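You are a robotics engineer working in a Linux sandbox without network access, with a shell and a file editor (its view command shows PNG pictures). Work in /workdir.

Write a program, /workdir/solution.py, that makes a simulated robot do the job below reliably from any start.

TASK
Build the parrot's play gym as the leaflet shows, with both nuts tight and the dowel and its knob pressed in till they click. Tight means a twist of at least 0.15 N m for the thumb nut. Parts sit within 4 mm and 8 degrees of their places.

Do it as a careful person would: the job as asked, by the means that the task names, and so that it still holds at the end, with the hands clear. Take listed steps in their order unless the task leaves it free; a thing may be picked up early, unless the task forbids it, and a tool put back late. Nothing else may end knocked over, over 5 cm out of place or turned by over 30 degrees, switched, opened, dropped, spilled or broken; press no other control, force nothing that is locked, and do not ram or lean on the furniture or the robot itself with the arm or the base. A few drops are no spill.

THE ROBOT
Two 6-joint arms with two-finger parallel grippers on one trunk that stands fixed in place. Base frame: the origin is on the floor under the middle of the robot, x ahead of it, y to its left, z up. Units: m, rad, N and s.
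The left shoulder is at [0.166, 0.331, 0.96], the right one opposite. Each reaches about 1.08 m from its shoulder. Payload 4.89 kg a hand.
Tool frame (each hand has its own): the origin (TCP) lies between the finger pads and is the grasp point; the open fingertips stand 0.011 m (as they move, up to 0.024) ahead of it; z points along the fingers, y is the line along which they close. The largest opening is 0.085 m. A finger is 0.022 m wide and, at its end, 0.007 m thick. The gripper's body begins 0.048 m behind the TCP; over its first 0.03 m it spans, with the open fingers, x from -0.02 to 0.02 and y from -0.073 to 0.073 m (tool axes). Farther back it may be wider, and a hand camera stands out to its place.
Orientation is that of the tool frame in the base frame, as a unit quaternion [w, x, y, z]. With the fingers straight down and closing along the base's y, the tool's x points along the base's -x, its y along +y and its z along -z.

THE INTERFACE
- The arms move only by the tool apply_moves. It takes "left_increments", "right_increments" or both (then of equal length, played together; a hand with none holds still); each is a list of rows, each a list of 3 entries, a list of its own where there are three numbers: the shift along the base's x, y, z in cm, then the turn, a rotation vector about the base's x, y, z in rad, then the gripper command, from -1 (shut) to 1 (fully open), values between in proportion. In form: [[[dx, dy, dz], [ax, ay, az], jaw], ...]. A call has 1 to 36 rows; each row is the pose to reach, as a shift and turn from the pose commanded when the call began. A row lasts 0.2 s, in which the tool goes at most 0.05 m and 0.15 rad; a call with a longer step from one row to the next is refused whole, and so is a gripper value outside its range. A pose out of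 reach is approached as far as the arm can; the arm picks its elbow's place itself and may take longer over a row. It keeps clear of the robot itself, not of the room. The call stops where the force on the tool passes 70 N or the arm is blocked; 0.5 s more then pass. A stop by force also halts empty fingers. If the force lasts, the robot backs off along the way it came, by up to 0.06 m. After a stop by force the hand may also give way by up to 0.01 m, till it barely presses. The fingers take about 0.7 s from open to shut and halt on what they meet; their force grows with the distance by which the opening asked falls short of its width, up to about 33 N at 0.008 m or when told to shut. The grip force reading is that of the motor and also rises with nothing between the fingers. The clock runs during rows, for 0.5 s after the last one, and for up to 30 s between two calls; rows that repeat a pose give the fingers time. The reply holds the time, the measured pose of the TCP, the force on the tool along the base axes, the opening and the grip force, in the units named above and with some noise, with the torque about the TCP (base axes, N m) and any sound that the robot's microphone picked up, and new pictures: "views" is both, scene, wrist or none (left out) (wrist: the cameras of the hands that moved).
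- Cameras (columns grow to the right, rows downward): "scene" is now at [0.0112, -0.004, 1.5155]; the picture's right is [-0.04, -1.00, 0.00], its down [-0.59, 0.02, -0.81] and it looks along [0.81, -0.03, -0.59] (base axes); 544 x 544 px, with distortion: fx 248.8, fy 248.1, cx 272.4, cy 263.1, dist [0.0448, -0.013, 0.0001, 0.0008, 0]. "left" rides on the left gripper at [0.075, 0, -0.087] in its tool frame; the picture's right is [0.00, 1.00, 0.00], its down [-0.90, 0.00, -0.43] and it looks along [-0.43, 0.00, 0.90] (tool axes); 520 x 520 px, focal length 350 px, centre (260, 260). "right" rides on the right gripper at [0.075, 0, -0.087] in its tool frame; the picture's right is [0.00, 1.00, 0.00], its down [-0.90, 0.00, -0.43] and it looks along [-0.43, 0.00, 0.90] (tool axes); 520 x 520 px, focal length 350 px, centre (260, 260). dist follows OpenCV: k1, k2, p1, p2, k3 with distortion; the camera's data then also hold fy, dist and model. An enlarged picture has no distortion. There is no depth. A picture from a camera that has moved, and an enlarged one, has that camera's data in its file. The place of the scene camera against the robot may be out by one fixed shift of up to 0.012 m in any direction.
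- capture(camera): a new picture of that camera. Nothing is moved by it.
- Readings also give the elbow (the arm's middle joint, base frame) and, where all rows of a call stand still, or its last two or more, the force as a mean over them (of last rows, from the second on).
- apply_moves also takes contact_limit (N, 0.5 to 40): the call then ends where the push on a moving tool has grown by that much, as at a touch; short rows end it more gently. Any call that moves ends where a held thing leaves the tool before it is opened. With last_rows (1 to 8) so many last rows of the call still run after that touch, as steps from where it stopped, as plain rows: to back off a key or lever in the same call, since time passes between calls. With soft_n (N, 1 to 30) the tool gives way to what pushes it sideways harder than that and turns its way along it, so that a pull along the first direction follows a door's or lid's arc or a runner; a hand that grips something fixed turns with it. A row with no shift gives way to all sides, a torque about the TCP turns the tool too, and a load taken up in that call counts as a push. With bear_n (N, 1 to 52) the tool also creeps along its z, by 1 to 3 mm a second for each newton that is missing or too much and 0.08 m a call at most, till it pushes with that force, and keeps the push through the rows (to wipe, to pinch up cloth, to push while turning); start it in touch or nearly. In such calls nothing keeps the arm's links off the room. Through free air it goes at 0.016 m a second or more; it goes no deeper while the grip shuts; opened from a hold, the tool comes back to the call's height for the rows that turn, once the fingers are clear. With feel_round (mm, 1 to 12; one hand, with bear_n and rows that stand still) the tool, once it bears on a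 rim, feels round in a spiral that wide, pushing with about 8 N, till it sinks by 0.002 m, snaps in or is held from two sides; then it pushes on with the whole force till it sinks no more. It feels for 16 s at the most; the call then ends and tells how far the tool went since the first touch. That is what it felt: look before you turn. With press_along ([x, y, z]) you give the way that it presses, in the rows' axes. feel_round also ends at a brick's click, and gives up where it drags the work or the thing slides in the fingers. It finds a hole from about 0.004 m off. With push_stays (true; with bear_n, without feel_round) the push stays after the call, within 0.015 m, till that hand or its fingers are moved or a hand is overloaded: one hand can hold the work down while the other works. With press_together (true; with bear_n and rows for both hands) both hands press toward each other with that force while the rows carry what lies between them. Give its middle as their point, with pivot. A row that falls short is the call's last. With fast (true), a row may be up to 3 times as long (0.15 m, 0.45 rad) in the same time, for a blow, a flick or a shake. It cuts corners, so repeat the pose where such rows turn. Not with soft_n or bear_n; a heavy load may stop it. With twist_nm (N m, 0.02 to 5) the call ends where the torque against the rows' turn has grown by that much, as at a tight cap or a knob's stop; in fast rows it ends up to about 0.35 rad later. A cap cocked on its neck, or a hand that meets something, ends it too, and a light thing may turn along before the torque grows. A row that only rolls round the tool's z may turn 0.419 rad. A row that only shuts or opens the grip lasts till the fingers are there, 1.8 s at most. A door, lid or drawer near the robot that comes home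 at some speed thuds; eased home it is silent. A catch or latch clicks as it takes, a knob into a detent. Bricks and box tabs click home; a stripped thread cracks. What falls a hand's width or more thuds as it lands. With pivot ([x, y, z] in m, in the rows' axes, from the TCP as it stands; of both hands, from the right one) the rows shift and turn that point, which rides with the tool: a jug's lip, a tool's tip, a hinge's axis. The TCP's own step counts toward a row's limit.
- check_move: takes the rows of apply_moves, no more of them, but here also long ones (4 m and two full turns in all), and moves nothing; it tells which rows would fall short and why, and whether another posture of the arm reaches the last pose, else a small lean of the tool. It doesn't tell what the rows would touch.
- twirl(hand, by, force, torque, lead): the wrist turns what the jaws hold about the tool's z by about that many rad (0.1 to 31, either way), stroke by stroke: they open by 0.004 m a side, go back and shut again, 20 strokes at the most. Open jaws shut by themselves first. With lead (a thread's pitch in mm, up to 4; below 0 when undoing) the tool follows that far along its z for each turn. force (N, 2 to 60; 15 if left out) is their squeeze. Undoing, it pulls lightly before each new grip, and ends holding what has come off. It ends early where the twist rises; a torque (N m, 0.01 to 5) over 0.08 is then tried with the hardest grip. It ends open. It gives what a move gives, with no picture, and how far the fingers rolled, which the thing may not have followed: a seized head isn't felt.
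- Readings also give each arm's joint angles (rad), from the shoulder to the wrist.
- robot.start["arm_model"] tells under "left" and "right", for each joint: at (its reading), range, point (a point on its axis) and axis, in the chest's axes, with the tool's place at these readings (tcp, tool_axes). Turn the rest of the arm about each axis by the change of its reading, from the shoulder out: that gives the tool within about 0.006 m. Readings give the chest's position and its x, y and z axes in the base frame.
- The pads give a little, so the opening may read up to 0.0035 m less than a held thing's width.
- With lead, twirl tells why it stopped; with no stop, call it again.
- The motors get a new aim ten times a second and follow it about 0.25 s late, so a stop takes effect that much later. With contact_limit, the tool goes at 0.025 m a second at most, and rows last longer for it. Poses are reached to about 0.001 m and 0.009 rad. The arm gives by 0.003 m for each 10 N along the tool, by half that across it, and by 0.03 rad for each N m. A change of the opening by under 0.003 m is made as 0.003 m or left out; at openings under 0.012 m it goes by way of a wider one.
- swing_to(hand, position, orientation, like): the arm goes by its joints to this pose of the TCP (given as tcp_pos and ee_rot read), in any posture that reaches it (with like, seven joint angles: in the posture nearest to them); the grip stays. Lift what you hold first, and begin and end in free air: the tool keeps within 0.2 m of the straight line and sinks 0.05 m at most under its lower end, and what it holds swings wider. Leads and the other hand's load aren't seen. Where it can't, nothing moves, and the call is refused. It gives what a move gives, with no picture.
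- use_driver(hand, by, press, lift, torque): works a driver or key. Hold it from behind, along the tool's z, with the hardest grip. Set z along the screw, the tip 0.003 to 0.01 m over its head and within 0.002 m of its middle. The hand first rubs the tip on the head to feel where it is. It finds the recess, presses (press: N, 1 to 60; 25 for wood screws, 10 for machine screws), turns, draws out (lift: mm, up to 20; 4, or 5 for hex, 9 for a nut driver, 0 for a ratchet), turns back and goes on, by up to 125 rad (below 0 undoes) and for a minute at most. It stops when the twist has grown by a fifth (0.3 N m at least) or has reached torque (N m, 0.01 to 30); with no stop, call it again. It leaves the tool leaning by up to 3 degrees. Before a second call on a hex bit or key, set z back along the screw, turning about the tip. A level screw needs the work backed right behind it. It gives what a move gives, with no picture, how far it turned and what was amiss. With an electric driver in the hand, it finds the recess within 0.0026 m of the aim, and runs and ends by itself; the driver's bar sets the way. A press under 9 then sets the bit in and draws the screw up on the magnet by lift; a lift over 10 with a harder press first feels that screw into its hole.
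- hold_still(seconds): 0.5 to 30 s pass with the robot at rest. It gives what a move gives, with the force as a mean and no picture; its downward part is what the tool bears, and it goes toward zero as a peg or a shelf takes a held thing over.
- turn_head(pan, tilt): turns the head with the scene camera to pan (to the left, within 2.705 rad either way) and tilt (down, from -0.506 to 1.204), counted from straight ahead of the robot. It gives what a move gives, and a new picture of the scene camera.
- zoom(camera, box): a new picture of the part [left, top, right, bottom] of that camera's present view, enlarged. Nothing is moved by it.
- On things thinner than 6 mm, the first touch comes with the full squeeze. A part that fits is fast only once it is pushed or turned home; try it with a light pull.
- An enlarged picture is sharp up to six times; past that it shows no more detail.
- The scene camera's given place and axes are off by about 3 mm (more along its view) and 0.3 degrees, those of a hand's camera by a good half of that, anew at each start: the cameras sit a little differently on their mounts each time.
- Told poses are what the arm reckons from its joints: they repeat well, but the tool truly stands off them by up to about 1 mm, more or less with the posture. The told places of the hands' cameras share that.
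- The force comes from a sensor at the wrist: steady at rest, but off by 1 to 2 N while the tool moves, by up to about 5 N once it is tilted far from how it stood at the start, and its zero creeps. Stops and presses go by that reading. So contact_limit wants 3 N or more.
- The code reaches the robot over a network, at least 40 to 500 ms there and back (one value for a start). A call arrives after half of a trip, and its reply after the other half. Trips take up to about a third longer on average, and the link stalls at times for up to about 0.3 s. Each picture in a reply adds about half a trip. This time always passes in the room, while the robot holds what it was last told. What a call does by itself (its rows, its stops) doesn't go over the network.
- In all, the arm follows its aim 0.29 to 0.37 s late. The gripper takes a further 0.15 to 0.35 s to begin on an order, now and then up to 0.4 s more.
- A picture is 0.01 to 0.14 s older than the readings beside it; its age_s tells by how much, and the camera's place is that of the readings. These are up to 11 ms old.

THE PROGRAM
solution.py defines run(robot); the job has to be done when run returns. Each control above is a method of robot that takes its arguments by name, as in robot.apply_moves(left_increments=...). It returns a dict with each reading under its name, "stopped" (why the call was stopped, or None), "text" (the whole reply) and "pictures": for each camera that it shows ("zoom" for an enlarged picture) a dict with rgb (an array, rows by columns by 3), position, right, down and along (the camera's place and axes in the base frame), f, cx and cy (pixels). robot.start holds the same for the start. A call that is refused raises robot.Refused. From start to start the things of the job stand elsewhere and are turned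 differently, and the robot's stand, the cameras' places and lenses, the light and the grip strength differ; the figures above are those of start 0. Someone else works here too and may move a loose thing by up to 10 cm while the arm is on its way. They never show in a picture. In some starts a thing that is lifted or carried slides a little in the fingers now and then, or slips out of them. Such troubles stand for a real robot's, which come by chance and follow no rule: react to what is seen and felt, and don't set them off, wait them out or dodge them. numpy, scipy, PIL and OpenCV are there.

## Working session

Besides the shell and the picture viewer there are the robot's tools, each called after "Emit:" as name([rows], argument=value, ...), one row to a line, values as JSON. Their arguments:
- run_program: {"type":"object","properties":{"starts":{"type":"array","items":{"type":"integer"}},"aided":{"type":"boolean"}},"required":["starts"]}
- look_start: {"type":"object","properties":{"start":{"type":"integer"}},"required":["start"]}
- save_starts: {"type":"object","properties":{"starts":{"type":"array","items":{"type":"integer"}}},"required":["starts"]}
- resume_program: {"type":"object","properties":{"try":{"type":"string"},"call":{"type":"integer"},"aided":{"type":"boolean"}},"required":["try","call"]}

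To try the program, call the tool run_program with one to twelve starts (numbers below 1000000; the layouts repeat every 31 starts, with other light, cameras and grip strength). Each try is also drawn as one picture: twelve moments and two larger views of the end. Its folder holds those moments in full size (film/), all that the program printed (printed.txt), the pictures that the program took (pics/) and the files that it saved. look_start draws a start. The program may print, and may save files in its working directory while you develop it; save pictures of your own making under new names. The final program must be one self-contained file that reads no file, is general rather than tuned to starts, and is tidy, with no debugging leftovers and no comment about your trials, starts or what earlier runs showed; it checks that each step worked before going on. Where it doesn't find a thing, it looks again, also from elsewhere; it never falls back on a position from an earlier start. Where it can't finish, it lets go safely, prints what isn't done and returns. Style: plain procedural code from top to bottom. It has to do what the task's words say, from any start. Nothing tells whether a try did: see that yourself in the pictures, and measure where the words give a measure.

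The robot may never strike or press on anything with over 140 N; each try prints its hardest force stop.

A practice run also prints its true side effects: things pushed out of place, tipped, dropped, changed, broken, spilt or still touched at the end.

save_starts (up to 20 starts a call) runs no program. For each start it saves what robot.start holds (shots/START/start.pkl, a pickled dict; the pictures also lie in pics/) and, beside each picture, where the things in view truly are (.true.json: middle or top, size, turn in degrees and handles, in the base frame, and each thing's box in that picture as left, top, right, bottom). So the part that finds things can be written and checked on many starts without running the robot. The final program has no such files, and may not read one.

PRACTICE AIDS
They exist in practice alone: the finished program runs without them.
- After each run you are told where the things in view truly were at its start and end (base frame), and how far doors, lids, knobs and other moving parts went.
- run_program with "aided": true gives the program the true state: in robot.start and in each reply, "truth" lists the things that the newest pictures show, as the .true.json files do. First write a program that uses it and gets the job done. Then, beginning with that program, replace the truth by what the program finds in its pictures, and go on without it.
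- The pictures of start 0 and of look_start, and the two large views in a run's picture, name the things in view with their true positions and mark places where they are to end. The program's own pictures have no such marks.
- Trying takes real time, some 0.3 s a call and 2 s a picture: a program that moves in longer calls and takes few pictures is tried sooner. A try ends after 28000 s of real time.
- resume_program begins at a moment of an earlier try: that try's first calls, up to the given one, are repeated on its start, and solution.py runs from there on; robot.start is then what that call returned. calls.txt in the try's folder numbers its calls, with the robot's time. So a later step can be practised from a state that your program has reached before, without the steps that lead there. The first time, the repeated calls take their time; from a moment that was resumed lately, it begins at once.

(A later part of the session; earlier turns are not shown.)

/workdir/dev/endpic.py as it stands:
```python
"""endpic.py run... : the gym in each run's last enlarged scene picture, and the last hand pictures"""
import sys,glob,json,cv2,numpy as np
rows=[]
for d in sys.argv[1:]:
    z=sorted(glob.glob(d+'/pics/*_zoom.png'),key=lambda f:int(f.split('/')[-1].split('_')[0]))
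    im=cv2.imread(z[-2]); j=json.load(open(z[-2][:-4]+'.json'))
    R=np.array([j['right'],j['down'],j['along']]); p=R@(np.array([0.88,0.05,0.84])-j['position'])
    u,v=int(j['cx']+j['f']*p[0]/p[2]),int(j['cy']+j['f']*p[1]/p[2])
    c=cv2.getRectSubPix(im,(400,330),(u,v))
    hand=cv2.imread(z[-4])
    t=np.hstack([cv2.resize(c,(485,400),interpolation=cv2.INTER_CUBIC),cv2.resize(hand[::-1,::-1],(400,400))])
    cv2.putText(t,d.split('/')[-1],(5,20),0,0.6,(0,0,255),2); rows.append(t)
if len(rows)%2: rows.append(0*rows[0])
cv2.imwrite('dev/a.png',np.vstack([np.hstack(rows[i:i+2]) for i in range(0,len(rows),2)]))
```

Emit:
run_program(starts=[157,158,159,160,161,162,163,164,165,183], aided=false)

```text
start 157: the program ran to its end; ended at 1765 s after 641 calls; force stops 0; side effects: none; picture: runs/050_start157/film.png
truly, at the start (base frame, m): play gym base middle [0.878, -0.036, 0.752], turned -97.0 degrees; perch post middle [0.911, 0.339, 0.841], turned -98.0 degrees; perch post middle [0.985, 0.328, 0.841], turned -98.0 degrees; long perch middle [0.658, -0.034, 0.749], turned -97.0 degrees; ladder side middle [0.938, 0.279, 0.814], turned -98.0 degrees; ladder side middle [0.93, 0.225, 0.814], turned -98.0 degrees; red rung middle [0.676, 0.149, 0.749], turned -6.0 degrees; yellow rung middle [0.771, 0.385, 0.749], turned -176.0 degrees; green rung middle [0.72, 0.211, 0.749], turned -19.0 degrees; blue rung middle [0.713, 0.267, 0.749], turned 179.0 degrees; blue chew block middle [0.836, -0.405, 0.749], turned -176.0 degrees; orange chew wheel middle [0.813, -0.306, 0.748], turned -88.0 degrees; purple chew block middle [0.662, -0.437, 0.749], turned 13.0 degrees; yellow chew wheel middle [0.701, -0.246, 0.748], turned 147.0 degrees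; red chew block middle [0.652, -0.31, 0.749], turned -40.0 degrees; feed cup middle [0.952, -0.275, 0.758], turned 119.0 degrees
truly, at the end (base frame, m): play gym base middle [0.878, -0.036, 0.752], turned -98.0 degrees; perch post middle [0.927, -0.179, 0.844], turned -99.0 degrees; perch post middle [0.963, 0.089, 0.844], turned -99.0 degrees; long perch middle [0.946, -0.045, 0.924], turned -98.0 degrees; ladder side middle [0.857, 0.009, 0.817], turned -98.0 degrees; ladder side middle [0.865, 0.075, 0.817], turned -97.0 degrees; red rung middle [0.813, 0.048, 0.798], turned -97.0 degrees; yellow rung middle [0.844, 0.044, 0.824], turned 83.0 degrees; green rung middle [0.877, 0.039, 0.85], turned -97.0 degrees; blue rung middle [0.908, 0.036, 0.876], turned 83.0 degrees; blue chew block middle [0.833, -0.069, 0.78], turned -98.0 degrees; orange chew wheel middle [0.832, -0.068, 0.797], turned -82.0 degrees; purple chew block middle [0.833, -0.068, 0.814], turned 23.0 degrees; yellow chew wheel middle [0.833, -0.068, 0.831], turned 166.0 degrees; red chew block middle [0.833, -0.068, 0.848], turned -8.0 degrees; feed cup middle [0.868, -0.154, 0.774], turned 100.0 degrees
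The play gym is built.

start 158: the program ran to its end; ended at 1633 s after 615 calls; force stops 0; side effects: none; picture: runs/050_start158/film.png
truly, at the start (base frame, m): play gym base middle [0.884, 0.118, 0.752], turned -94.0 degrees; perch post middle [0.865, 0.478, 0.841], turned -90.0 degrees; perch post middle [0.94, 0.478, 0.841], turned -90.0 degrees; long perch middle [0.734, 0.125, 0.749], turned -88.0 degrees; ladder side middle [0.9, 0.422, 0.814], turned -90.0 degrees; ladder side middle [0.9, 0.368, 0.814], turned -90.0 degrees; red rung middle [0.794, 0.422, 0.749], turned -89.0 degrees; yellow rung middle [0.651, 0.249, 0.749], turned -78.0 degrees; green rung middle [0.709, 0.496, 0.749], turned 94.0 degrees; blue rung middle [0.972, 0.577, 0.749], turned -175.0 degrees; blue chew block middle [0.692, -0.274, 0.749], turned 67.0 degrees; orange chew wheel middle [0.794, -0.254, 0.748], turned 154.0 degrees; purple chew block middle [0.913, -0.359, 0.749], turned 151.0 degrees; yellow chew wheel middle [0.657, -0.148, 0.748], turned -100.0 degrees; red chew block middle [0.64, 0.028, 0.749], turned 63.0 degrees; feed cup middle [0.816, -0.159, 0.758], turned 34.0 degrees
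truly, at the end (base frame, m): play gym base middle [0.84, 0.11, 0.752], turned -93.0 degrees; perch post middle [0.9, -0.029, 0.845], turned -94.0 degrees; perch post middle [0.915, 0.24, 0.845], turned -94.0 degrees; long perch middle [0.908, 0.106, 0.924], turned -93.0 degrees; ladder side middle [0.815, 0.153, 0.817], turned -93.0 degrees; ladder side middle [0.819, 0.219, 0.817], turned -93.0 degrees; red rung middle [0.769, 0.189, 0.798], turned 87.0 degrees; yellow rung middle [0.801, 0.188, 0.824], turned -93.0 degrees; green rung middle [0.833, 0.185, 0.85], turned -93.0 degrees; blue rung middle [0.865, 0.185, 0.876], turned 87.0 degrees; blue chew block middle [0.798, 0.074, 0.78], turned 177.0 degrees; orange chew wheel middle [0.798, 0.073, 0.797], turned 171.0 degrees; purple chew block middle [0.798, 0.073, 0.814], turned -153.0 degrees; yellow chew wheel middle [0.798, 0.074, 0.831], turned -85.0 degrees; red chew block middle [0.798, 0.074, 0.848], turned 87.0 degrees; feed cup middle [0.84, -0.009, 0.774], turned 13.0 degrees
The play gym is built.

start 159: the program ran to its end; ended at 1679 s after 670 calls; force stops 0; side effects: none; picture: runs/050_start159/film.png
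truly, at the start (base frame, m): play gym base middle [0.861, 0.086, 0.752], turned -81.0 degrees; perch post middle [0.861, 0.464, 0.841], turned -100.0 degrees; perch post middle [0.935, 0.451, 0.841], turned -100.0 degrees; long perch middle [0.692, 0.164, 0.749], turned -89.0 degrees; ladder side middle [0.886, 0.403, 0.814], turned -100.0 degrees; ladder side middle [0.877, 0.349, 0.814], turned -100.0 degrees; red rung middle [0.645, 0.376, 0.749], turned -96.0 degrees; yellow rung middle [0.745, 0.383, 0.749], turned -81.0 degrees; green rung middle [0.719, 0.491, 0.749], turned 6.0 degrees; blue rung middle [0.744, 0.581, 0.749], turned 165.0 degrees; blue chew block middle [0.846, -0.129, 0.749], turned 1.0 degrees; orange chew wheel middle [0.648, -0.305, 0.748], turned 78.0 degrees; purple chew block middle [0.764, -0.402, 0.749], turned -16.0 degrees; yellow chew wheel middle [0.662, -0.123, 0.748], turned -123.0 degrees; red chew block middle [1.089, -0.324, 0.749], turned -42.0 degrees; feed cup middle [1.063, -0.133, 0.758], turned 20.0 degrees
truly, at the end (base frame, m): play gym base middle [0.844, 0.075, 0.752], turned -82.0 degrees; perch post middle [0.931, -0.049, 0.844], turned -83.0 degrees; perch post middle [0.891, 0.218, 0.844], turned -83.0 degrees; long perch middle [0.911, 0.085, 0.924], turned 99.0 degrees; ladder side middle [0.811, 0.113, 0.817], turned -82.0 degrees; ladder side middle [0.801, 0.178, 0.817], turned -82.0 degrees; red rung middle [0.759, 0.138, 0.798], turned 98.0 degrees; yellow rung middle [0.79, 0.142, 0.824], turned 98.0 degrees; green rung middle [0.822, 0.147, 0.85], turned -82.0 degrees; blue rung middle [0.853, 0.153, 0.876], turned 98.0 degrees; blue chew block middle [0.81, 0.031, 0.78], turned 98.0 degrees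; orange chew wheel middle [0.809, 0.031, 0.797], turned 77.0 degrees; purple chew block middle [0.809, 0.031, 0.814], turned -22.0 degrees; yellow chew wheel middle [0.81, 0.031, 0.831], turned -111.0 degrees; red chew block middle [0.809, 0.031, 0.848], turned 7.0 degrees; feed cup middle [0.8, -0.051, 0.774], turned 37.0 degrees
the yellow rung is not where it was
The play gym is built.

start 160: the program ran to its end; ended at 1580 s after 576 calls; force stops 0; side effects: none; picture: runs/050_start160/film.png
truly, at the start (base frame, m): play gym base middle [0.823, -0.026, 0.752], turned -90.0 degrees; perch post middle [0.914, 0.342, 0.841], turned -102.0 degrees; perch post middle [0.987, 0.326, 0.841], turned -102.0 degrees; long perch middle [0.686, -0.059, 0.749], turned -91.0 degrees; ladder side middle [0.936, 0.28, 0.814], turned -102.0 degrees; ladder side middle [0.924, 0.227, 0.814], turned -102.0 degrees; red rung middle [0.67, 0.415, 0.749], turned 12.0 degrees; yellow rung middle [0.629, 0.065, 0.749], turned -96.0 degrees; green rung middle [0.639, 0.263, 0.749], turned -81.0 degrees; blue rung middle [0.761, 0.329, 0.749], turned -7.0 degrees; blue chew block middle [0.791, -0.487, 0.749], turned 91.0 degrees; orange chew wheel middle [0.76, -0.36, 0.748], turned -138.0 degrees; purple chew block middle [0.731, -0.497, 0.749], turned 117.0 degrees; yellow chew wheel middle [0.733, -0.575, 0.748], turned 152.0 degrees; red chew block middle [0.956, -0.367, 0.749], turned 28.0 degrees; feed cup middle [0.87, -0.245, 0.758], turned 7.0 degrees
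truly, at the end (base frame, m): play gym base middle [0.822, -0.026, 0.752], turned -90.0 degrees; perch post middle [0.889, -0.161, 0.844], turned -92.0 degrees; perch post middle [0.89, 0.109, 0.844], turned -91.0 degrees; long perch middle [0.89, -0.025, 0.924], turned -90.0 degrees; ladder side middle [0.795, 0.016, 0.817], turned -90.0 degrees; ladder side middle [0.795, 0.082, 0.817], turned -90.0 degrees; red rung middle [0.747, 0.05, 0.798], turned -91.0 degrees; yellow rung middle [0.779, 0.05, 0.824], turned -91.0 degrees; green rung middle [0.811, 0.049, 0.85], turned -91.0 degrees; blue rung middle [0.844, 0.05, 0.876], turned -91.0 degrees; blue chew block middle [0.782, -0.064, 0.78], turned 179.0 degrees; orange chew wheel middle [0.782, -0.064, 0.797], turned -138.0 degrees; purple chew block middle [0.781, -0.064, 0.814], turned 151.0 degrees; yellow chew wheel middle [0.782, -0.064, 0.831], turned -162.0 degrees; red chew block middle [0.781, -0.064, 0.848], turned 0.0 degrees; feed cup middle [0.827, -0.144, 0.774], turned -24.0 degrees
the left nut is not where it was
The play gym is built.

start 161: the program ran to its end; ended at 1559 s after 631 calls; force stops 0; side effects: none; picture: runs/050_start161/film.png
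truly, at the start (base frame, m): play gym base middle [0.849, 0.026, 0.752], turned -91.0 degrees; perch post middle [0.839, 0.418, 0.841], turned -85.0 degrees; perch post middle [0.914, 0.425, 0.841], turned -85.0 degrees; long perch middle [0.664, 0.057, 0.749], turned -93.0 degrees; ladder side middle [0.878, 0.365, 0.814], turned -85.0 degrees; ladder side middle [0.883, 0.312, 0.814], turned -85.0 degrees; red rung middle [0.65, 0.301, 0.749], turned -79.0 degrees; yellow rung middle [0.799, 0.524, 0.749], turned -4.0 degrees; green rung middle [0.737, 0.364, 0.749], turned 130.0 degrees; blue rung middle [0.693, 0.457, 0.749], turned 3.0 degrees; blue chew block middle [0.88, -0.326, 0.749], turned -104.0 degrees; orange chew wheel middle [0.81, -0.231, 0.748], turned -12.0 degrees; purple chew block middle [0.702, -0.3, 0.749], turned 104.0 degrees; yellow chew wheel middle [0.654, -0.205, 0.748], turned -2.0 degrees; red chew block middle [0.679, -0.137, 0.749], turned -58.0 degrees; feed cup middle [1.009, -0.093, 0.758], turned -134.0 degrees
truly, at the end (base frame, m): play gym base middle [0.847, 0.026, 0.752], turned -91.0 degrees; perch post middle [0.913, -0.11, 0.844], turned -92.0 degrees; perch post middle [0.918, 0.16, 0.844], turned -92.0 degrees; long perch middle [0.915, 0.024, 0.924], turned -91.0 degrees; ladder side middle [0.821, 0.069, 0.817], turned -91.0 degrees; ladder side middle [0.823, 0.135, 0.817], turned -91.0 degrees; red rung middle [0.774, 0.103, 0.798], turned -92.0 degrees; yellow rung middle [0.806, 0.101, 0.824], turned -91.0 degrees; green rung middle [0.838, 0.101, 0.85], turned 88.0 degrees; blue rung middle [0.869, 0.102, 0.876], turned -91.0 degrees; blue chew block middle [0.806, -0.012, 0.78], turned -1.0 degrees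; orange chew wheel middle [0.806, -0.011, 0.797], turned -9.0 degrees; purple chew block middle [0.806, -0.011, 0.814], turned 88.0 degrees; yellow chew wheel middle [0.805, -0.011, 0.831], turned 1.0 degrees; red chew block middle [0.806, -0.012, 0.848], turned -91.0 degrees; feed cup middle [0.851, -0.092, 0.774], turned 169.0 degrees
The play gym is built.

start 162: the program ran to its end; ended at 1719 s after 638 calls; force stops 0; side effects: none; picture: runs/050_start162/film.png
truly, at the start (base frame, m): play gym base middle [0.883, 0.07, 0.752], turned -93.0 degrees; perch post middle [0.864, 0.478, 0.841], turned -99.0 degrees; perch post middle [0.938, 0.466, 0.841], turned -99.0 degrees; long perch middle [0.73, 0.061, 0.749], turned -90.0 degrees; ladder side middle [0.89, 0.417, 0.814], turned -99.0 degrees; ladder side middle [0.882, 0.364, 0.814], turned -99.0 degrees; red rung middle [0.643, 0.224, 0.749], turned 115.0 degrees; yellow rung middle [0.724, 0.302, 0.749], turned -91.0 degrees; green rung middle [0.768, 0.358, 0.749], turned -91.0 degrees; blue rung middle [0.705, 0.503, 0.749], turned 35.0 degrees; blue chew block middle [0.759, -0.365, 0.749], turned -10.0 degrees; orange chew wheel middle [0.78, -0.163, 0.748], turned -129.0 degrees; purple chew block middle [0.9, -0.167, 0.749], turned -141.0 degrees; yellow chew wheel middle [1.029, -0.312, 0.748], turned 146.0 degrees; red chew block middle [0.878, -0.322, 0.749], turned -80.0 degrees; feed cup middle [0.917, -0.258, 0.758], turned 89.0 degrees
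truly, at the end (base frame, m): play gym base middle [0.882, 0.07, 0.752], turned -93.0 degrees; perch post middle [0.942, -0.069, 0.844], turned -95.0 degrees; perch post middle [0.957, 0.201, 0.844], turned -94.0 degrees; long perch middle [0.95, 0.066, 0.924], turned -93.0 degrees; ladder side middle [0.857, 0.113, 0.817], turned -93.0 degrees; ladder side middle [0.861, 0.179, 0.817], turned -93.0 degrees; red rung middle [0.812, 0.149, 0.798], turned 87.0 degrees; yellow rung middle [0.843, 0.148, 0.824], turned 87.0 degrees; green rung middle [0.875, 0.146, 0.85], turned 87.0 degrees; blue rung middle [0.908, 0.145, 0.876], turned -93.0 degrees; blue chew block middle [0.839, 0.033, 0.78], turned 87.0 degrees; orange chew wheel middle [0.839, 0.034, 0.797], turned -100.0 degrees; purple chew block middle [0.839, 0.034, 0.814], turned -94.0 degrees; yellow chew wheel middle [0.839, 0.034, 0.831], turned -173.0 degrees; red chew block middle [0.839, 0.034, 0.848], turned -94.0 degrees; feed cup middle [0.814, -0.045, 0.774], turned 121.0 degrees
The play gym is built.

start 163: the program ran to its end; ended at 1643 s after 625 calls; force stops 0; side effects: none; picture: runs/050_start163/film.png
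truly, at the start (base frame, m): play gym base middle [0.874, 0.046, 0.752], turned -88.0 degrees; perch post middle [0.88, 0.448, 0.841], turned -91.0 degrees; perch post middle [0.955, 0.446, 0.841], turned -91.0 degrees; long perch middle [0.717, 0.121, 0.749], turned -89.0 degrees; ladder side middle [0.914, 0.391, 0.814], turned -91.0 degrees; ladder side middle [0.912, 0.337, 0.814], turned -91.0 degrees; red rung middle [0.755, 0.524, 0.749], turned 50.0 degrees; yellow rung middle [0.773, 0.368, 0.749], turned 128.0 degrees; green rung middle [1.041, 0.324, 0.749], turned -64.0 degrees; blue rung middle [0.673, 0.433, 0.749], turned 96.0 degrees; blue chew block middle [1.035, -0.13, 0.749], turned 123.0 degrees; orange chew wheel middle [0.666, -0.217, 0.748], turned -18.0 degrees; purple chew block middle [0.656, -0.145, 0.749], turned -73.0 degrees; yellow chew wheel middle [0.745, -0.232, 0.748], turned 66.0 degrees; red chew block middle [1.029, -0.196, 0.749], turned 137.0 degrees; feed cup middle [0.852, -0.211, 0.758], turned 106.0 degrees
truly, at the end (base frame, m): play gym base middle [0.872, 0.046, 0.752], turned -89.0 degrees; perch post middle [0.943, -0.087, 0.844], turned -90.0 degrees; perch post middle [0.937, 0.183, 0.844], turned -90.0 degrees; long perch middle [0.94, 0.049, 0.924], turned -89.0 degrees; ladder side middle [0.844, 0.087, 0.817], turned -89.0 degrees; ladder side middle [0.843, 0.153, 0.817], turned -89.0 degrees; red rung middle [0.795, 0.119, 0.798], turned -89.0 degrees; yellow rung middle [0.828, 0.119, 0.824], turned 91.0 degrees; green rung middle [0.86, 0.12, 0.85], turned -89.0 degrees; blue rung middle [0.891, 0.122, 0.876], turned -89.0 degrees; blue chew block middle [0.832, 0.007, 0.78], turned -179.0 degrees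; orange chew wheel middle [0.833, 0.007, 0.797], turned -19.0 degrees; purple chew block middle [0.832, 0.008, 0.814], turned -149.0 degrees; yellow chew wheel middle [0.833, 0.008, 0.831], turned 83.0 degrees; red chew block middle [0.832, 0.007, 0.848], turned 91.0 degrees; feed cup middle [0.881, -0.071, 0.774], turned 81.0 degrees
The play gym is built.

start 164: the program ran to its end; ended at 1922 s after 730 calls; force stops 0; side effects: none; picture: runs/050_start164/film.png
truly, at the start (base frame, m): play gym base middle [0.904, 0.083, 0.752], turned -89.0 degrees; perch post middle [0.869, 0.503, 0.841], turned -92.0 degrees; perch post middle [0.944, 0.5, 0.841], turned -92.0 degrees; long perch middle [0.717, 0.104, 0.749], turned -91.0 degrees; ladder side middle [0.901, 0.446, 0.814], turned -92.0 degrees; ladder side middle [0.899, 0.392, 0.814], turned -92.0 degrees; red rung middle [0.7, 0.321, 0.749], turned -11.0 degrees; yellow rung middle [0.674, 0.439, 0.749], turned 150.0 degrees; green rung middle [0.763, 0.413, 0.749], turned -80.0 degrees; blue rung middle [0.71, 0.596, 0.749], turned 125.0 degrees; blue chew block middle [0.637, 0.103, 0.749], turned 164.0 degrees; orange chew wheel middle [0.805, -0.237, 0.748], turned 91.0 degrees; purple chew block middle [0.762, -0.313, 0.749], turned -133.0 degrees; yellow chew wheel middle [0.979, -0.162, 0.748], turned -151.0 degrees; red chew block middle [0.658, -0.024, 0.749], turned -141.0 degrees; feed cup middle [1.074, -0.173, 0.758], turned -14.0 degrees
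truly, at the end (base frame, m): play gym base middle [0.858, 0.094, 0.752], turned -88.0 degrees; perch post middle [0.93, -0.039, 0.844], turned -90.0 degrees; perch post middle [0.922, 0.231, 0.844], turned -90.0 degrees; long perch middle [0.926, 0.097, 0.924], turned -88.0 degrees; ladder side middle [0.829, 0.135, 0.817], turned -88.0 degrees; ladder side middle [0.827, 0.201, 0.817], turned -88.0 degrees; red rung middle [0.781, 0.168, 0.798], turned -88.0 degrees; yellow rung middle [0.812, 0.168, 0.824], turned 92.0 degrees; green rung middle [0.845, 0.169, 0.85], turned 92.0 degrees; blue rung middle [0.876, 0.17, 0.876], turned 92.0 degrees; blue chew block middle [0.818, 0.055, 0.78], turned -175.0 degrees; orange chew wheel middle [0.818, 0.055, 0.797], turned 88.0 degrees; purple chew block middle [0.818, 0.055, 0.814], turned -88.0 degrees; yellow chew wheel middle [0.818, 0.055, 0.831], turned -156.0 degrees; red chew block middle [0.818, 0.054, 0.848], turned -88.0 degrees; feed cup middle [0.799, -0.026, 0.774], turned -12.0 degrees
the right ladder side has slipped out of the fingers
the blue block does not go in
the red block has slipped out of the fingers
The play gym is built.

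start 165: the program ran to its end; ended at 1553 s after 589 calls; force stops 0; side effects: none; picture: runs/050_start165/film.png
truly, at the start (base frame, m): play gym base middle [0.836, 0.065, 0.752], turned -92.0 degrees; perch post middle [0.918, 0.43, 0.841], turned -97.0 degrees; perch post middle [0.992, 0.42, 0.841], turned -97.0 degrees; long perch middle [0.696, -0.031, 0.749], turned -91.0 degrees; ladder side middle [0.946, 0.37, 0.814], turned -97.0 degrees; ladder side middle [0.939, 0.316, 0.814], turned -97.0 degrees; red rung middle [0.682, 0.232, 0.749], turned -67.0 degrees; yellow rung middle [0.715, 0.483, 0.749], turned 1.0 degrees; green rung middle [0.933, 0.54, 0.749], turned -172.0 degrees; blue rung middle [0.729, 0.358, 0.749], turned -51.0 degrees; blue chew block middle [0.785, -0.422, 0.749], turned 145.0 degrees; orange chew wheel middle [0.752, -0.141, 0.748], turned 3.0 degrees; purple chew block middle [0.698, -0.415, 0.749], turned 4.0 degrees; yellow chew wheel middle [1.077, -0.221, 0.748], turned -130.0 degrees; red chew block middle [0.843, -0.334, 0.749], turned 71.0 degrees; feed cup middle [1.02, -0.37, 0.758], turned -145.0 degrees
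truly, at the end (base frame, m): play gym base middle [0.836, 0.065, 0.752], turned -92.0 degrees; perch post middle [0.899, -0.072, 0.844], turned -93.0 degrees; perch post middle [0.908, 0.198, 0.844], turned -93.0 degrees; long perch middle [0.904, 0.064, 0.924], turned -92.0 degrees; ladder side middle [0.811, 0.108, 0.817], turned -92.0 degrees; ladder side middle [0.813, 0.174, 0.817], turned -92.0 degrees; red rung middle [0.763, 0.143, 0.798], turned -92.0 degrees; yellow rung middle [0.796, 0.14, 0.824], turned -92.0 degrees; green rung middle [0.827, 0.14, 0.85], turned 88.0 degrees; blue rung middle [0.86, 0.141, 0.876], turned -92.0 degrees; blue chew block middle [0.794, 0.028, 0.78], turned 49.0 degrees; orange chew wheel middle [0.794, 0.028, 0.797], turned 12.0 degrees; purple chew block middle [0.794, 0.028, 0.814], turned 28.0 degrees; yellow chew wheel middle [0.794, 0.028, 0.831], turned -113.0 degrees; red chew block middle [0.793, 0.028, 0.848], turned 88.0 degrees; feed cup middle [0.77, -0.051, 0.774], turned -124.0 degrees
the blue block has slipped out of the fingers
The play gym is built.

start 183: the program ran to its end; ended at 1970 s after 730 calls; force stops 0; side effects: none; picture: runs/050_start183/film.png
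truly, at the start (base frame, m): play gym base middle [0.833, 0.013, 0.752], turned 80.0 degrees; perch post middle [0.865, 0.378, 0.841], turned -90.0 degrees; perch post middle [0.94, 0.378, 0.841], turned -90.0 degrees; long perch middle [0.653, -0.073, 0.749], turned -90.0 degrees; ladder side middle [0.9, 0.322, 0.814], turned -90.0 degrees; ladder side middle [0.9, 0.268, 0.814], turned -90.0 degrees; red rung middle [0.751, 0.27, 0.749], turned 91.0 degrees; yellow rung middle [0.726, 0.492, 0.749], turned 169.0 degrees; green rung middle [0.93, 0.482, 0.749], turned 3.0 degrees; blue rung middle [0.739, 0.412, 0.749], turned -1.0 degrees; blue chew block middle [0.736, -0.447, 0.749], turned 37.0 degrees; orange chew wheel middle [0.83, -0.429, 0.748], turned 139.0 degrees; purple chew block middle [0.744, -0.367, 0.749], turned -167.0 degrees; yellow chew wheel middle [0.724, -0.216, 0.748], turned -147.0 degrees; red chew block middle [0.871, -0.248, 0.749], turned -77.0 degrees; feed cup middle [1.007, -0.453, 0.758], turned -141.0 degrees
truly, at the end (base frame, m): play gym base middle [0.833, 0.013, 0.752], turned 80.0 degrees; perch post middle [0.79, 0.158, 0.844], turned -102.0 degrees; perch post middle [0.743, -0.108, 0.844], turned -101.0 degrees; long perch middle [0.766, 0.026, 0.924], turned -100.0 degrees; ladder side middle [0.853, -0.033, 0.817], turned 80.0 degrees; ladder side middle [0.841, -0.098, 0.817], turned 80.0 degrees; blue rung middle [0.799, -0.058, 0.876], turned 80.0 degrees; blue chew block middle [0.879, 0.043, 0.78], turned 171.0 degrees; orange chew wheel middle [0.879, 0.043, 0.797], turned -137.0 degrees; purple chew block middle [0.879, 0.042, 0.814], turned -99.0 degrees; yellow chew wheel middle [0.879, 0.043,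 0.831], turned -167.0 degrees; red chew block middle [0.879, 0.042, 0.848], turned -10.0 degrees; feed cup middle [0.915, 0.118, 0.774], turned -60.0 degrees; feed cup middle [0.848, 0.13, 0.774], turned 70.0 degrees; thumb nut middle [0.743, -0.108, 0.941], turned -61.0 degrees; thumb nut middle [0.79, 0.158, 0.941], turned 35.0 degrees
the perch is not where it was
The play gym is built.
```

```bash
cd /workdir; OMP_NUM_THREADS=1 python dev/endpic.py runs/050_start*; python - <<'EOF'
import cv2
im=cv2.imread('/workdir/dev/a.png'); t=[im[r*400:(r+1)*400,c*885:c*885+485] for r in range(5) for c in range(2)]
import numpy as np
t+= [0*t[0]]*2
cv2.imwrite('/workdir/dev/a.png',np.vstack([np.hstack(t[i:i+4]) for i in range(0,12,4)]))
EOF
ls runs/050_start165/pics | grep png | tail -75 | tr '\n' ' '; sed -n '/^def inspect/,/^def [a-z_]*(/p' src/75_looking.py; sed -n '/^def take_stock/,/^def [a-z_]*(/p' src/*.py
```

```text
417_left.png 421_left.png 424_zoom.png 425_zoom.png 426_zoom.png 428_left.png 435_left.png 437_left.png 446_zoom.png 449_zoom.png 451_zoom.png 452_zoom.png 453_zoom.png 455_right.png 462_zoom.png 463_zoom.png 464_zoom.png 466_zoom.png 469_right.png 477_right.png 479_right.png 484_right.png 486_zoom.png 487_zoom.png 488_zoom.png 491_left.png 498_left.png 500_left.png 505_left.png 507_zoom.png 508_zoom.png 509_zoom.png 511_right.png 518_right.png 520_right.png 526_right.png 528_zoom.png 529_zoom.png 530_zoom.png 532_right.png 539_right.png 541_right.png 546_right.png 549_zoom.png 550_zoom.png 551_zoom.png 553_right.png 559_right.png 561_right.png 567_right.png 569_zoom.png 570_zoom.png 571_zoom.png 573_right.png 580_right.png 583_right.png 600_zoom.png 602_zoom.png 604_zoom.png 605_zoom.png 606_zoom.png 609_right.png 616_right.png 618_right.png 622_right.png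 624_zoom.png 625_zoom.png 626_zoom.png 628_right.png 635_right.png 637_right.png 641_right.png 643_zoom.png 644_zoom.png 645_zoom.png def inspect(view, name):
    """Measure how a part sits at its seat; True if it is home, False if it is askew or isn't there."""
    thing = THINGS[name]
    fit_base(view)
    for mate in thing["mates"]:
        fit_mate(view, mate)
    seat, trust = seat_pose(name), (0.7 * MM, 0.7 * MM, 2 * MM, 0.02, 0.02, 0.03)
    guesses = [shifted(seat, Z * height) for height in np.arange(0, thing["entry"] + 0.006, 0.003)]
    if thing["kind"] == "side":                      # it can jam with one end of its tab on the slot's rim
        guesses += [turned(seat, angle * seat[:3, 1], apply(seat, 0.04 * np.sign(angle) * X))
                    for angle in (-0.15, -0.1, -0.05, 0.05, 0.1, 0.15)]
    fits = [likeness(name, T, view, MOVES, trust) for T in guesses + [T for T in [thing["T"]] if T is not None]]
    T, score = max(fits, key=lambda fit: fit[1] + 0.05 * (fit is fits[0]))
    if score < FOUND:
        thing.update(last=seat, T=None, on=None)
        return False
    home = abs(T[2, 3] - seat[2, 3]) < 2.8 * MM and np.linalg.norm(turn_between(T, seat)) < np.radians(6)
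    thing.update(T=seat if home else T, on="base")
    return home


def take_stock(keep=False):
    """Look round, and find anew whatever is missing, in doubt or no longer where it was; may keep the pictures."""
    tiles = look_round()
    for name in BOARDS:
        if THINGS[name]["doubt"] or has_moved(name, tiles):
            locate_board(name)
    for name in ORDER:
        thing = THINGS[name]
        if thing["done"]:
            thing["doubt"] = knocked_out(name, tiles)
        elif thing["T"] is not None and not (thing["hand"] or thing["on"] or thing["doubt"]):
            thing["doubt"] = has_moved(name, tiles)
    for name in ORDER:
        if THINGS[name]["doubt"] or THINGS[name]["T"] is None and not THINGS[name]["sought"]:
            locate(name, tiles)
    if keep:
        JOB["tiles"] = tiles


# ---------------------------------------------------------------- measuring at the seat

def fit_in_hand(view, name):
```

View /workdir/dev/a.png

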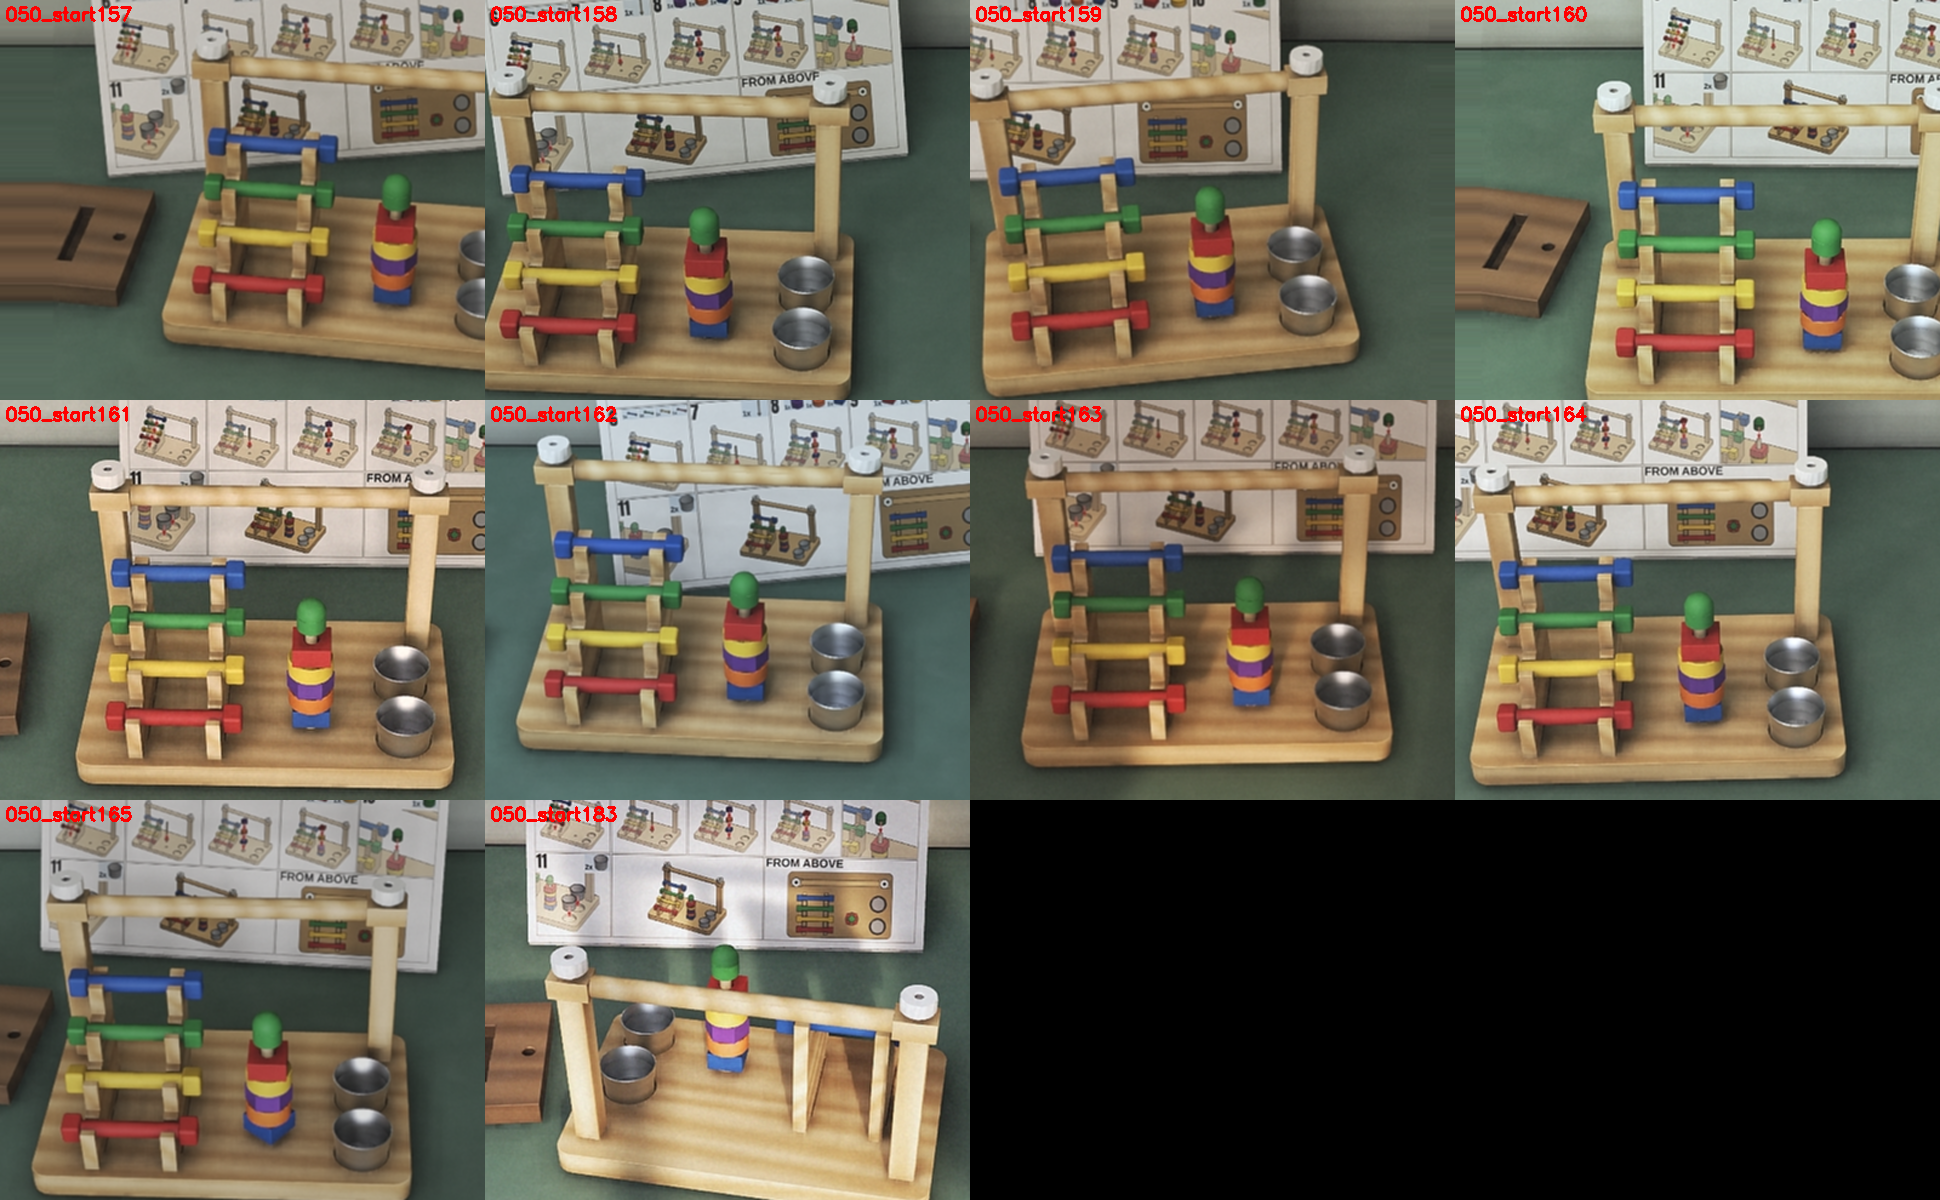

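```bash
cd /workdir; python - <<'EOF'
import cv2,numpy as np
d='runs/050_start165/pics/'
ns=['477_right','479_right','484_right','498_left','500_left','505_left']
ims=[]
for n in ns:
    im=cv2.resize(cv2.imread(d+n+'.png'),(400,400)); cv2.putText(im,n,(5,20),0,0.6,(0,0,255),2); ims.append(im)
cv2.imwrite('dev/a.png',np.vstack([np.hstack(ims[i:i+3]) for i in range(0,6,3)]))
EOF
grep -n "def knocked_out" -A22 src/*.py | cut -d- -f3-;  grep -n "^def likeness" -A22 src/*.py | cut -d- -f3-; grep -n "^def look_at" -A26 src/*.py | cut -d- -f3-; grep -n "^def seat_pose" -A12 src/*.py | cut -d- -f3-; sed -n 10,52p src/25_kit.py
```

```text
src/75_looking.py:192:def knocked_out(name, tiles):
    """Whether a part that was built in is plainly seen lying elsewhere."""
    if THINGS[name]["kind"] not in ("rung", "cup") or not has_moved(name, tiles):
        return False
    T, score = likeliest([fit for view in tiles for fit in find_in(view, name)])
    return score > SURE and np.linalg.norm((T - THINGS[name]["T"])[:2, 3]) > 0.04


def take_stock(keep=False):
    """Look round, and find anew whatever is missing, in doubt or no longer where it was; may keep the pictures."""
    tiles = look_round()
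    for name in BOARDS:
        if THINGS[name]["doubt"] or has_moved(name, tiles):
            locate_board(name)
    for name in ORDER:
        thing = THINGS[name]
        if thing["done"]:
            thing["doubt"] = knocked_out(name, tiles)
        elif thing["T"] is not None and not (thing["hand"] or thing["on"] or thing["doubt"]):
            thing["doubt"] = has_moved(name, tiles)
    for name in ORDER:
        if THINGS[name]["doubt"] or THINGS[name]["T"] is None and not THINGS[name]["sought"]:
            locate(name, tiles)
src/50_finding.py:152:def likeness(name, T, view, moves=None, trust=None):
    """Fit the thing from this pose; returns the pose and how well the picture bears it out (0 to 1)."""
    thing = THINGS[name]
    others = solids([name] + [rival for rival in rivals(name, T) if THINGS[rival]["shape"]["size"] <= 0.06])
    moves = level_moves(thing, T) if moves is None else moves
    T, share, count = refine(thing["shape"], T, [view], moves, others, trust)
    in_view, coloured = colour_share(view, thing, T, others)
    in_view = max(in_view, count / 400)
    its_twin = any((known["kind"], known["colour"], known["doubt"]) == (thing["kind"], thing["colour"], False)
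                   for known in map(THINGS.get, rivals(name, T)))
    if count < 15 or in_view < 0.2 or its_twin:
        return T, 0.0
    return T, share * min(1.0, coloured / KINDS[thing["kind"]]["tinted"]) * min(1.0, 0.6 + in_view)


def fit_near(name, T, view):
    """The likeliest pose on the level within a few millimetres of T, the nearer the likelier, and its likeness."""
    shape, moves = THINGS[name]["shape"], level_moves(THINGS[name], T)
    starts = [T] + search(shape, [T], view, moves, (0.006, 0.006, 0.003), MM, solids([name]))
    fits = [likeness(name, start, view) for start in starts]
    return max(fits, key=lambda fit: fit[1] - 12 * farthest(shape, fit[0], T))


src/75_looking.py:29:def look_at(points, suits=np.any):
    """A hand's picture of some points, or None if neither hand can get one."""
    for hand in sorted(HANDS, key=lambda hand: (hand == "left") != (points[:, 1].mean() > 0)):
        for T in itertools.islice(vantage(hand, points, suits), 3) if held_by(hand) is None else ():
            park(other(hand))
            if route(hand, T):
                travel(hand, T)
                return look(hand, points, 0.06)
    return None


def telling(name, T, ray):
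    """Whether a look along the ray tells how the part is tipped: a flat one has to show its face."""
    return THINGS[name]["kind"] != "side" or abs(ray @ T[:3, 1]) > 0.45


def look_round():
    """The head's pictures of the table with both arms out of the way, marked where they differ from the kept ones."""
    for hand in HANDS:
        park(hand)
    tiles = list(table_tiles())
    for view, before in zip(tiles, JOB["tiles"]):
        change = np.log((blurred(view, 1)[0] + 6) / (blurred(before, 1)[0] + 6))
        changed = (np.abs(change - np.median(change, (0, 1))).max(2) > 0.09).astype(np.uint8)
        changed = cv2.morphologyEx(changed, cv2.MORPH_OPEN, np.ones((2, 2)))
        view["changed"] = cv2.morphologyEx(changed, cv2.MORPH_CLOSE, np.ones((13, 13))) > 0
    return tiles
src/70_planning.py:187:def seat_pose(name, height=0.0, offset=0 * X):
    """Where the part belongs, raised by a height and set off, going by how the base and its mates truly stand."""
    thing, base = THINGS[name], THINGS["base"]["T"]
    T = base @ shifted(thing["seat"], Z * height + offset)
    mates = [THINGS[mate] for mate in thing["mates"]]
    if not mates or not all(mate["done"] for mate in mates):
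        return T
    anchors = [(thing["seat"][0, 3], mate["seat"][1, 3], thing["seat"][2, 3] + height) for mate in mates]
    found = np.array([apply(mate["T"] @ inverse(mate["seat"]), anchor) for mate, anchor in zip(mates, anchors)])
    yaw = np.degrees(np.arctan2(*(found[0] - found[-1])[1::-1])) - 90 if len(mates) > 1 else heading(T)
    return pose([*found.mean(0)[:2], T[2, 3]] + offset) @ spin(Z, yaw)




def turned_over(height):
    return [pose(height * MM * Z) @ spin(X, 180)]


def bar_pinches(places, rolls, z, width):
    return [((0, y, z), np.array([np.cos(roll), 0, s * np.sin(roll)]), width, abs(y) / 80 + roll)
            for y in places for roll in np.radians(rolls) for s in ((1, -1) if roll else (1,))]


def pinches_at(heights, closing, width):
    """Pinches across a small part: the first is the best, the others are for when it has fallen awkwardly."""
    return [((0, 0, z), closing, width, 1.5 * (z != heights[0])) for z in heights]


ROUND = 24
ON_SIDE, ON_EDGE, UPSIDE_DOWN = (spin(Y, 90), 360), (spin(Y, 90), 180), (spin(X, 180), 0)
KINDS = {
    "base": kind(1, area=64000),
    "rack": kind(1, area=30000),
    "post": kind(4, [((0, 0, z), Y, 22, z / 300 + 2 * (z < 50)) for z in (12, 35, 60, 80, 100, 120, 138)]
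                 + [((0, 0, -9), Y, 16, 4)], [ON_SIDE], 3000),
    "perch": kind(2, bar_pinches((0, -60, 60), (0, 7, 13, 22, 32, 73), 9, 18), [ON_EDGE], 5500, flips=turned_over(18)),
    "nut": kind(ROUND, pinches_at((10, 5, 15), Y, 28), [UPSIDE_DOWN, ON_SIDE], tinted=0.4),
    "side": kind(1, [((x, 0, z), s * Y, 12, abs(x) / 100) for s in (1, -1)
                     for x, z in ((48, 95), (16, 70), (0, 45), (-16, 43), (32, 80))]
                 + [((48, y, 107), s * X, 32, 3) for s in (1, -1) for y in (3, -3)]
                 + [((-56, y, 20), s * Z, 40, 5) for s in (1, -1) for y in (3, -3)],
                 [(spin(X, 90), 360), (spin(X, -90), 360)], 1500),
    "rung": kind(2, bar_pinches((0,), (0, 7, 13, 22), 0, 14) + [((0, y, 0), X, 19, 4) for y in (49, -49)], area=1800,
                 flips=[spin(Y, 90 * k) for k in (1, 2, 3)]),
    "dowel": kind(ROUND, [((0, 0, z), Y, 10, z / 25) for z in (15, 22, 35, 55, 80, 105)]
                  + [((0, 0, 3.7), Y, 22, 5)], [(spin(Y, 93), 360)], 900),
    "block": kind(4, pinches_at((9, 15), Y, 31.8) + [((0, 0, 9), unit(X + Y), 43.6, 4)], [ON_EDGE], 1000,
                  flips=turned_over(18)),
    "hexagon": kind(6, pinches_at((9, 15), X, 34.3) + [((0, 0, 9), Y, 39.6, 3)], [ON_EDGE], 1000,
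                    flips=turned_over(18)),
    "wheel": kind(ROUND, pinches_at((9, 15), Y, 38), [ON_EDGE], 1000, flips=turned_over(16)),
    "knob": kind(ROUND, pinches_at((9, 16), Y, 24), [ON_SIDE], 450),
    "cup": kind(ROUND, [((0, 0, 35), Y, 49.8, 0), ((0, 0, 6), Y, 43.8, 2)], [UPSIDE_DOWN, (spin(Y, 85), 360)], 1900,
                tinted=0.25),
}
```

View /workdir/dev/a.png

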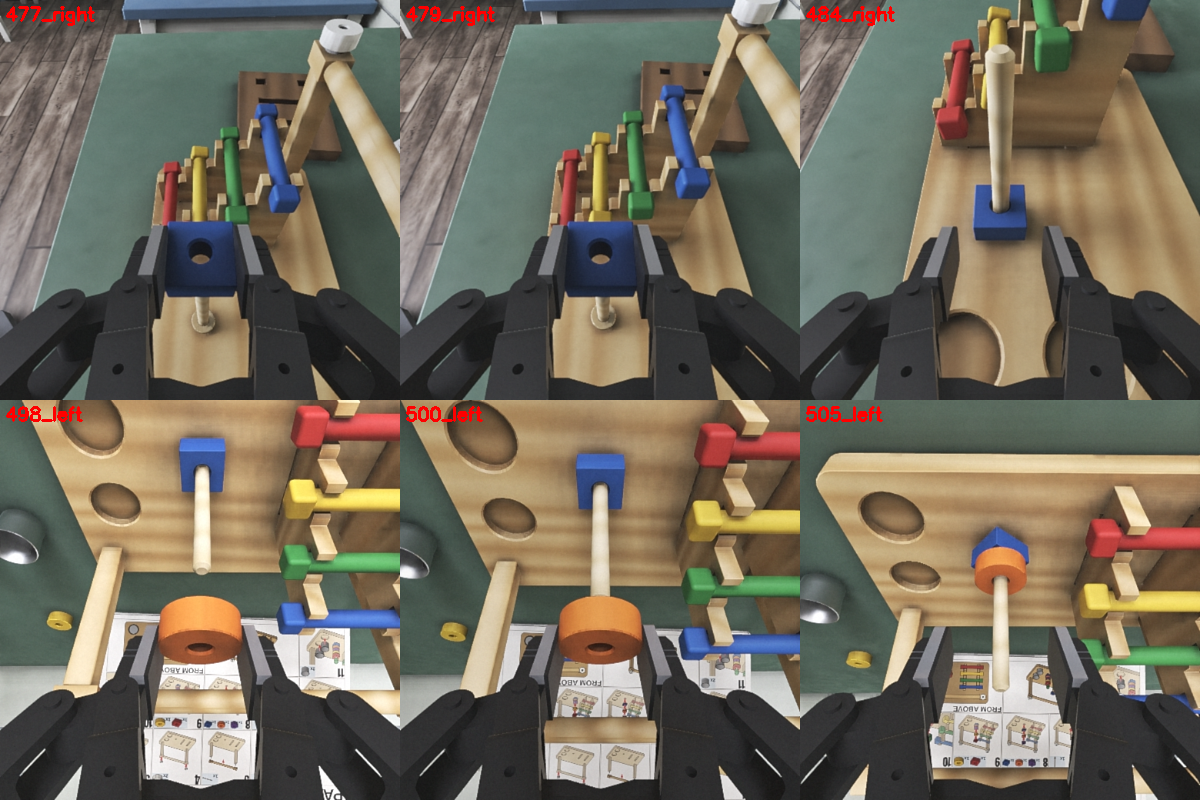

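```bash
cd /workdir; for f in site source_site seat_site plan_shift carry_out vantage; do sed -n "/^def $f(/,/^$/p" src/*.py | head -42; done; sed -n 1,9p src/25_kit.py; grep -n "checkpoint blue block" runs/049*/trace.txt
```

```text
def site(name, T, lift, others, skew=0, gap=FINGER_GAP):
    """A pose among other solids at which the part is to be taken or left, with a first cost of each grip and turn.

def source_site(name, others):
    thing = THINGS[name]
    return site(name, thing["T"], thing["entry"] + HOVER if thing["on"] else LIFT_OFF, others)

def seat_site(name):
    """The part's seat as a site; a nut's grip has to leave the arm a good swing clockwise."""
    seat = site(name, seat_pose(name), THINGS[name]["entry"] + HOVER, foreseen(name, meanwhile=False))
    for hand, costs in seat["costs"].items():
        costs += 3 * THINGS[name]["dead_ends"][hand]
        if THINGS[name]["kind"] == "nut":
            ahead = np.cumprod([np.roll(costs < np.inf, k, axis=1) for k in range(8)], axis=0).sum(0)
            costs[:] = np.where(ahead > 3, costs + 0.25 * (8 - ahead), np.inf)
    return seat

def plan_shift(name, source=None):
    """A plan that lays the part down in the open; unless it is held already, where there is a way on from."""
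    def bound(rest):
        return totals(source or rest, rest).min() + lean(rest["T"]) / 12 + 3 * rest["T"][0, 2]

def carry_out(plan):
    """Pick up the part that the plan is for, and lay it down unless it is bound for its seat; False if not taken."""
    name = plan["source"]["name"]
    if not take(name, plan):
        return False
    if not plan["final"]:
        lay_down(name, plan["target"]["T"])
    return True

def vantage(hand, points, suits):
    """Tool poses from which the hand's camera has the points in sight, along a line that suits; best first."""
    others, found, target = solids(), [], (points.min(0) + points.max(0)) / 2
    distance = 0.2 + 0.7 * np.linalg.norm(points - target, axis=1).max()
    for yaw, pitch, farther in itertools.product(range(-180, 180, 30), (-45, -25, 0, 20, 45), (0, 0.1)):
        T = viewpoint(hand, target, distance + farther, yaw, pitch)
        view = lens(hand, T)
        cost = pose_costs(hand, T, 0.0) + abs(pitch + 25) / 25 + 10 * farther
        if cost < np.inf and suits(unit(target - view["T"][:3, 3])):
            found.append((cost + 12 * (1 - in_sight(view, points[::1 + len(points) // 40], others).mean()), T))
    return (T for _, T in sorted(found, key=lambda pair: pair[0])
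            if hand_room(hand, T, FULL_OPENING, others, 0.025) >= 0.025)

def kind(turns, pinches=(), lying=(), area=600, tinted=0.7, flips=()):
    """What a kind of part has besides its shape.

    turns: how many turns about z leave it the same; flips: the ways of turning it over that do so too;
    pinches: (point, closing axis, width, extra cost); lying: the ways it can rest other than upright, each with the
    turn that repeats it; area: what it covers from above (mm2); tinted: the share of it that shows its colour."""
    return dict(turns=np.array([spin(Z, 360 * k / turns) for k in range(turns)]), pinches=pinches,
                flips=[np.eye(4), *flips], rests=[(np.eye(4), 0 if turns == ROUND else 360 / turns), *lying],
                area=area, tinted=tinted)
runs/049_start106/trace.txt:146:[487 1254s] == checkpoint blue block
runs/049_start143/trace.txt:160:[512 1442s] == checkpoint blue block
runs/049_start90/trace.txt:168:[471 1327s] == checkpoint blue block
runs/049_start99/trace.txt:153:[474 1281s] == checkpoint blue block
```

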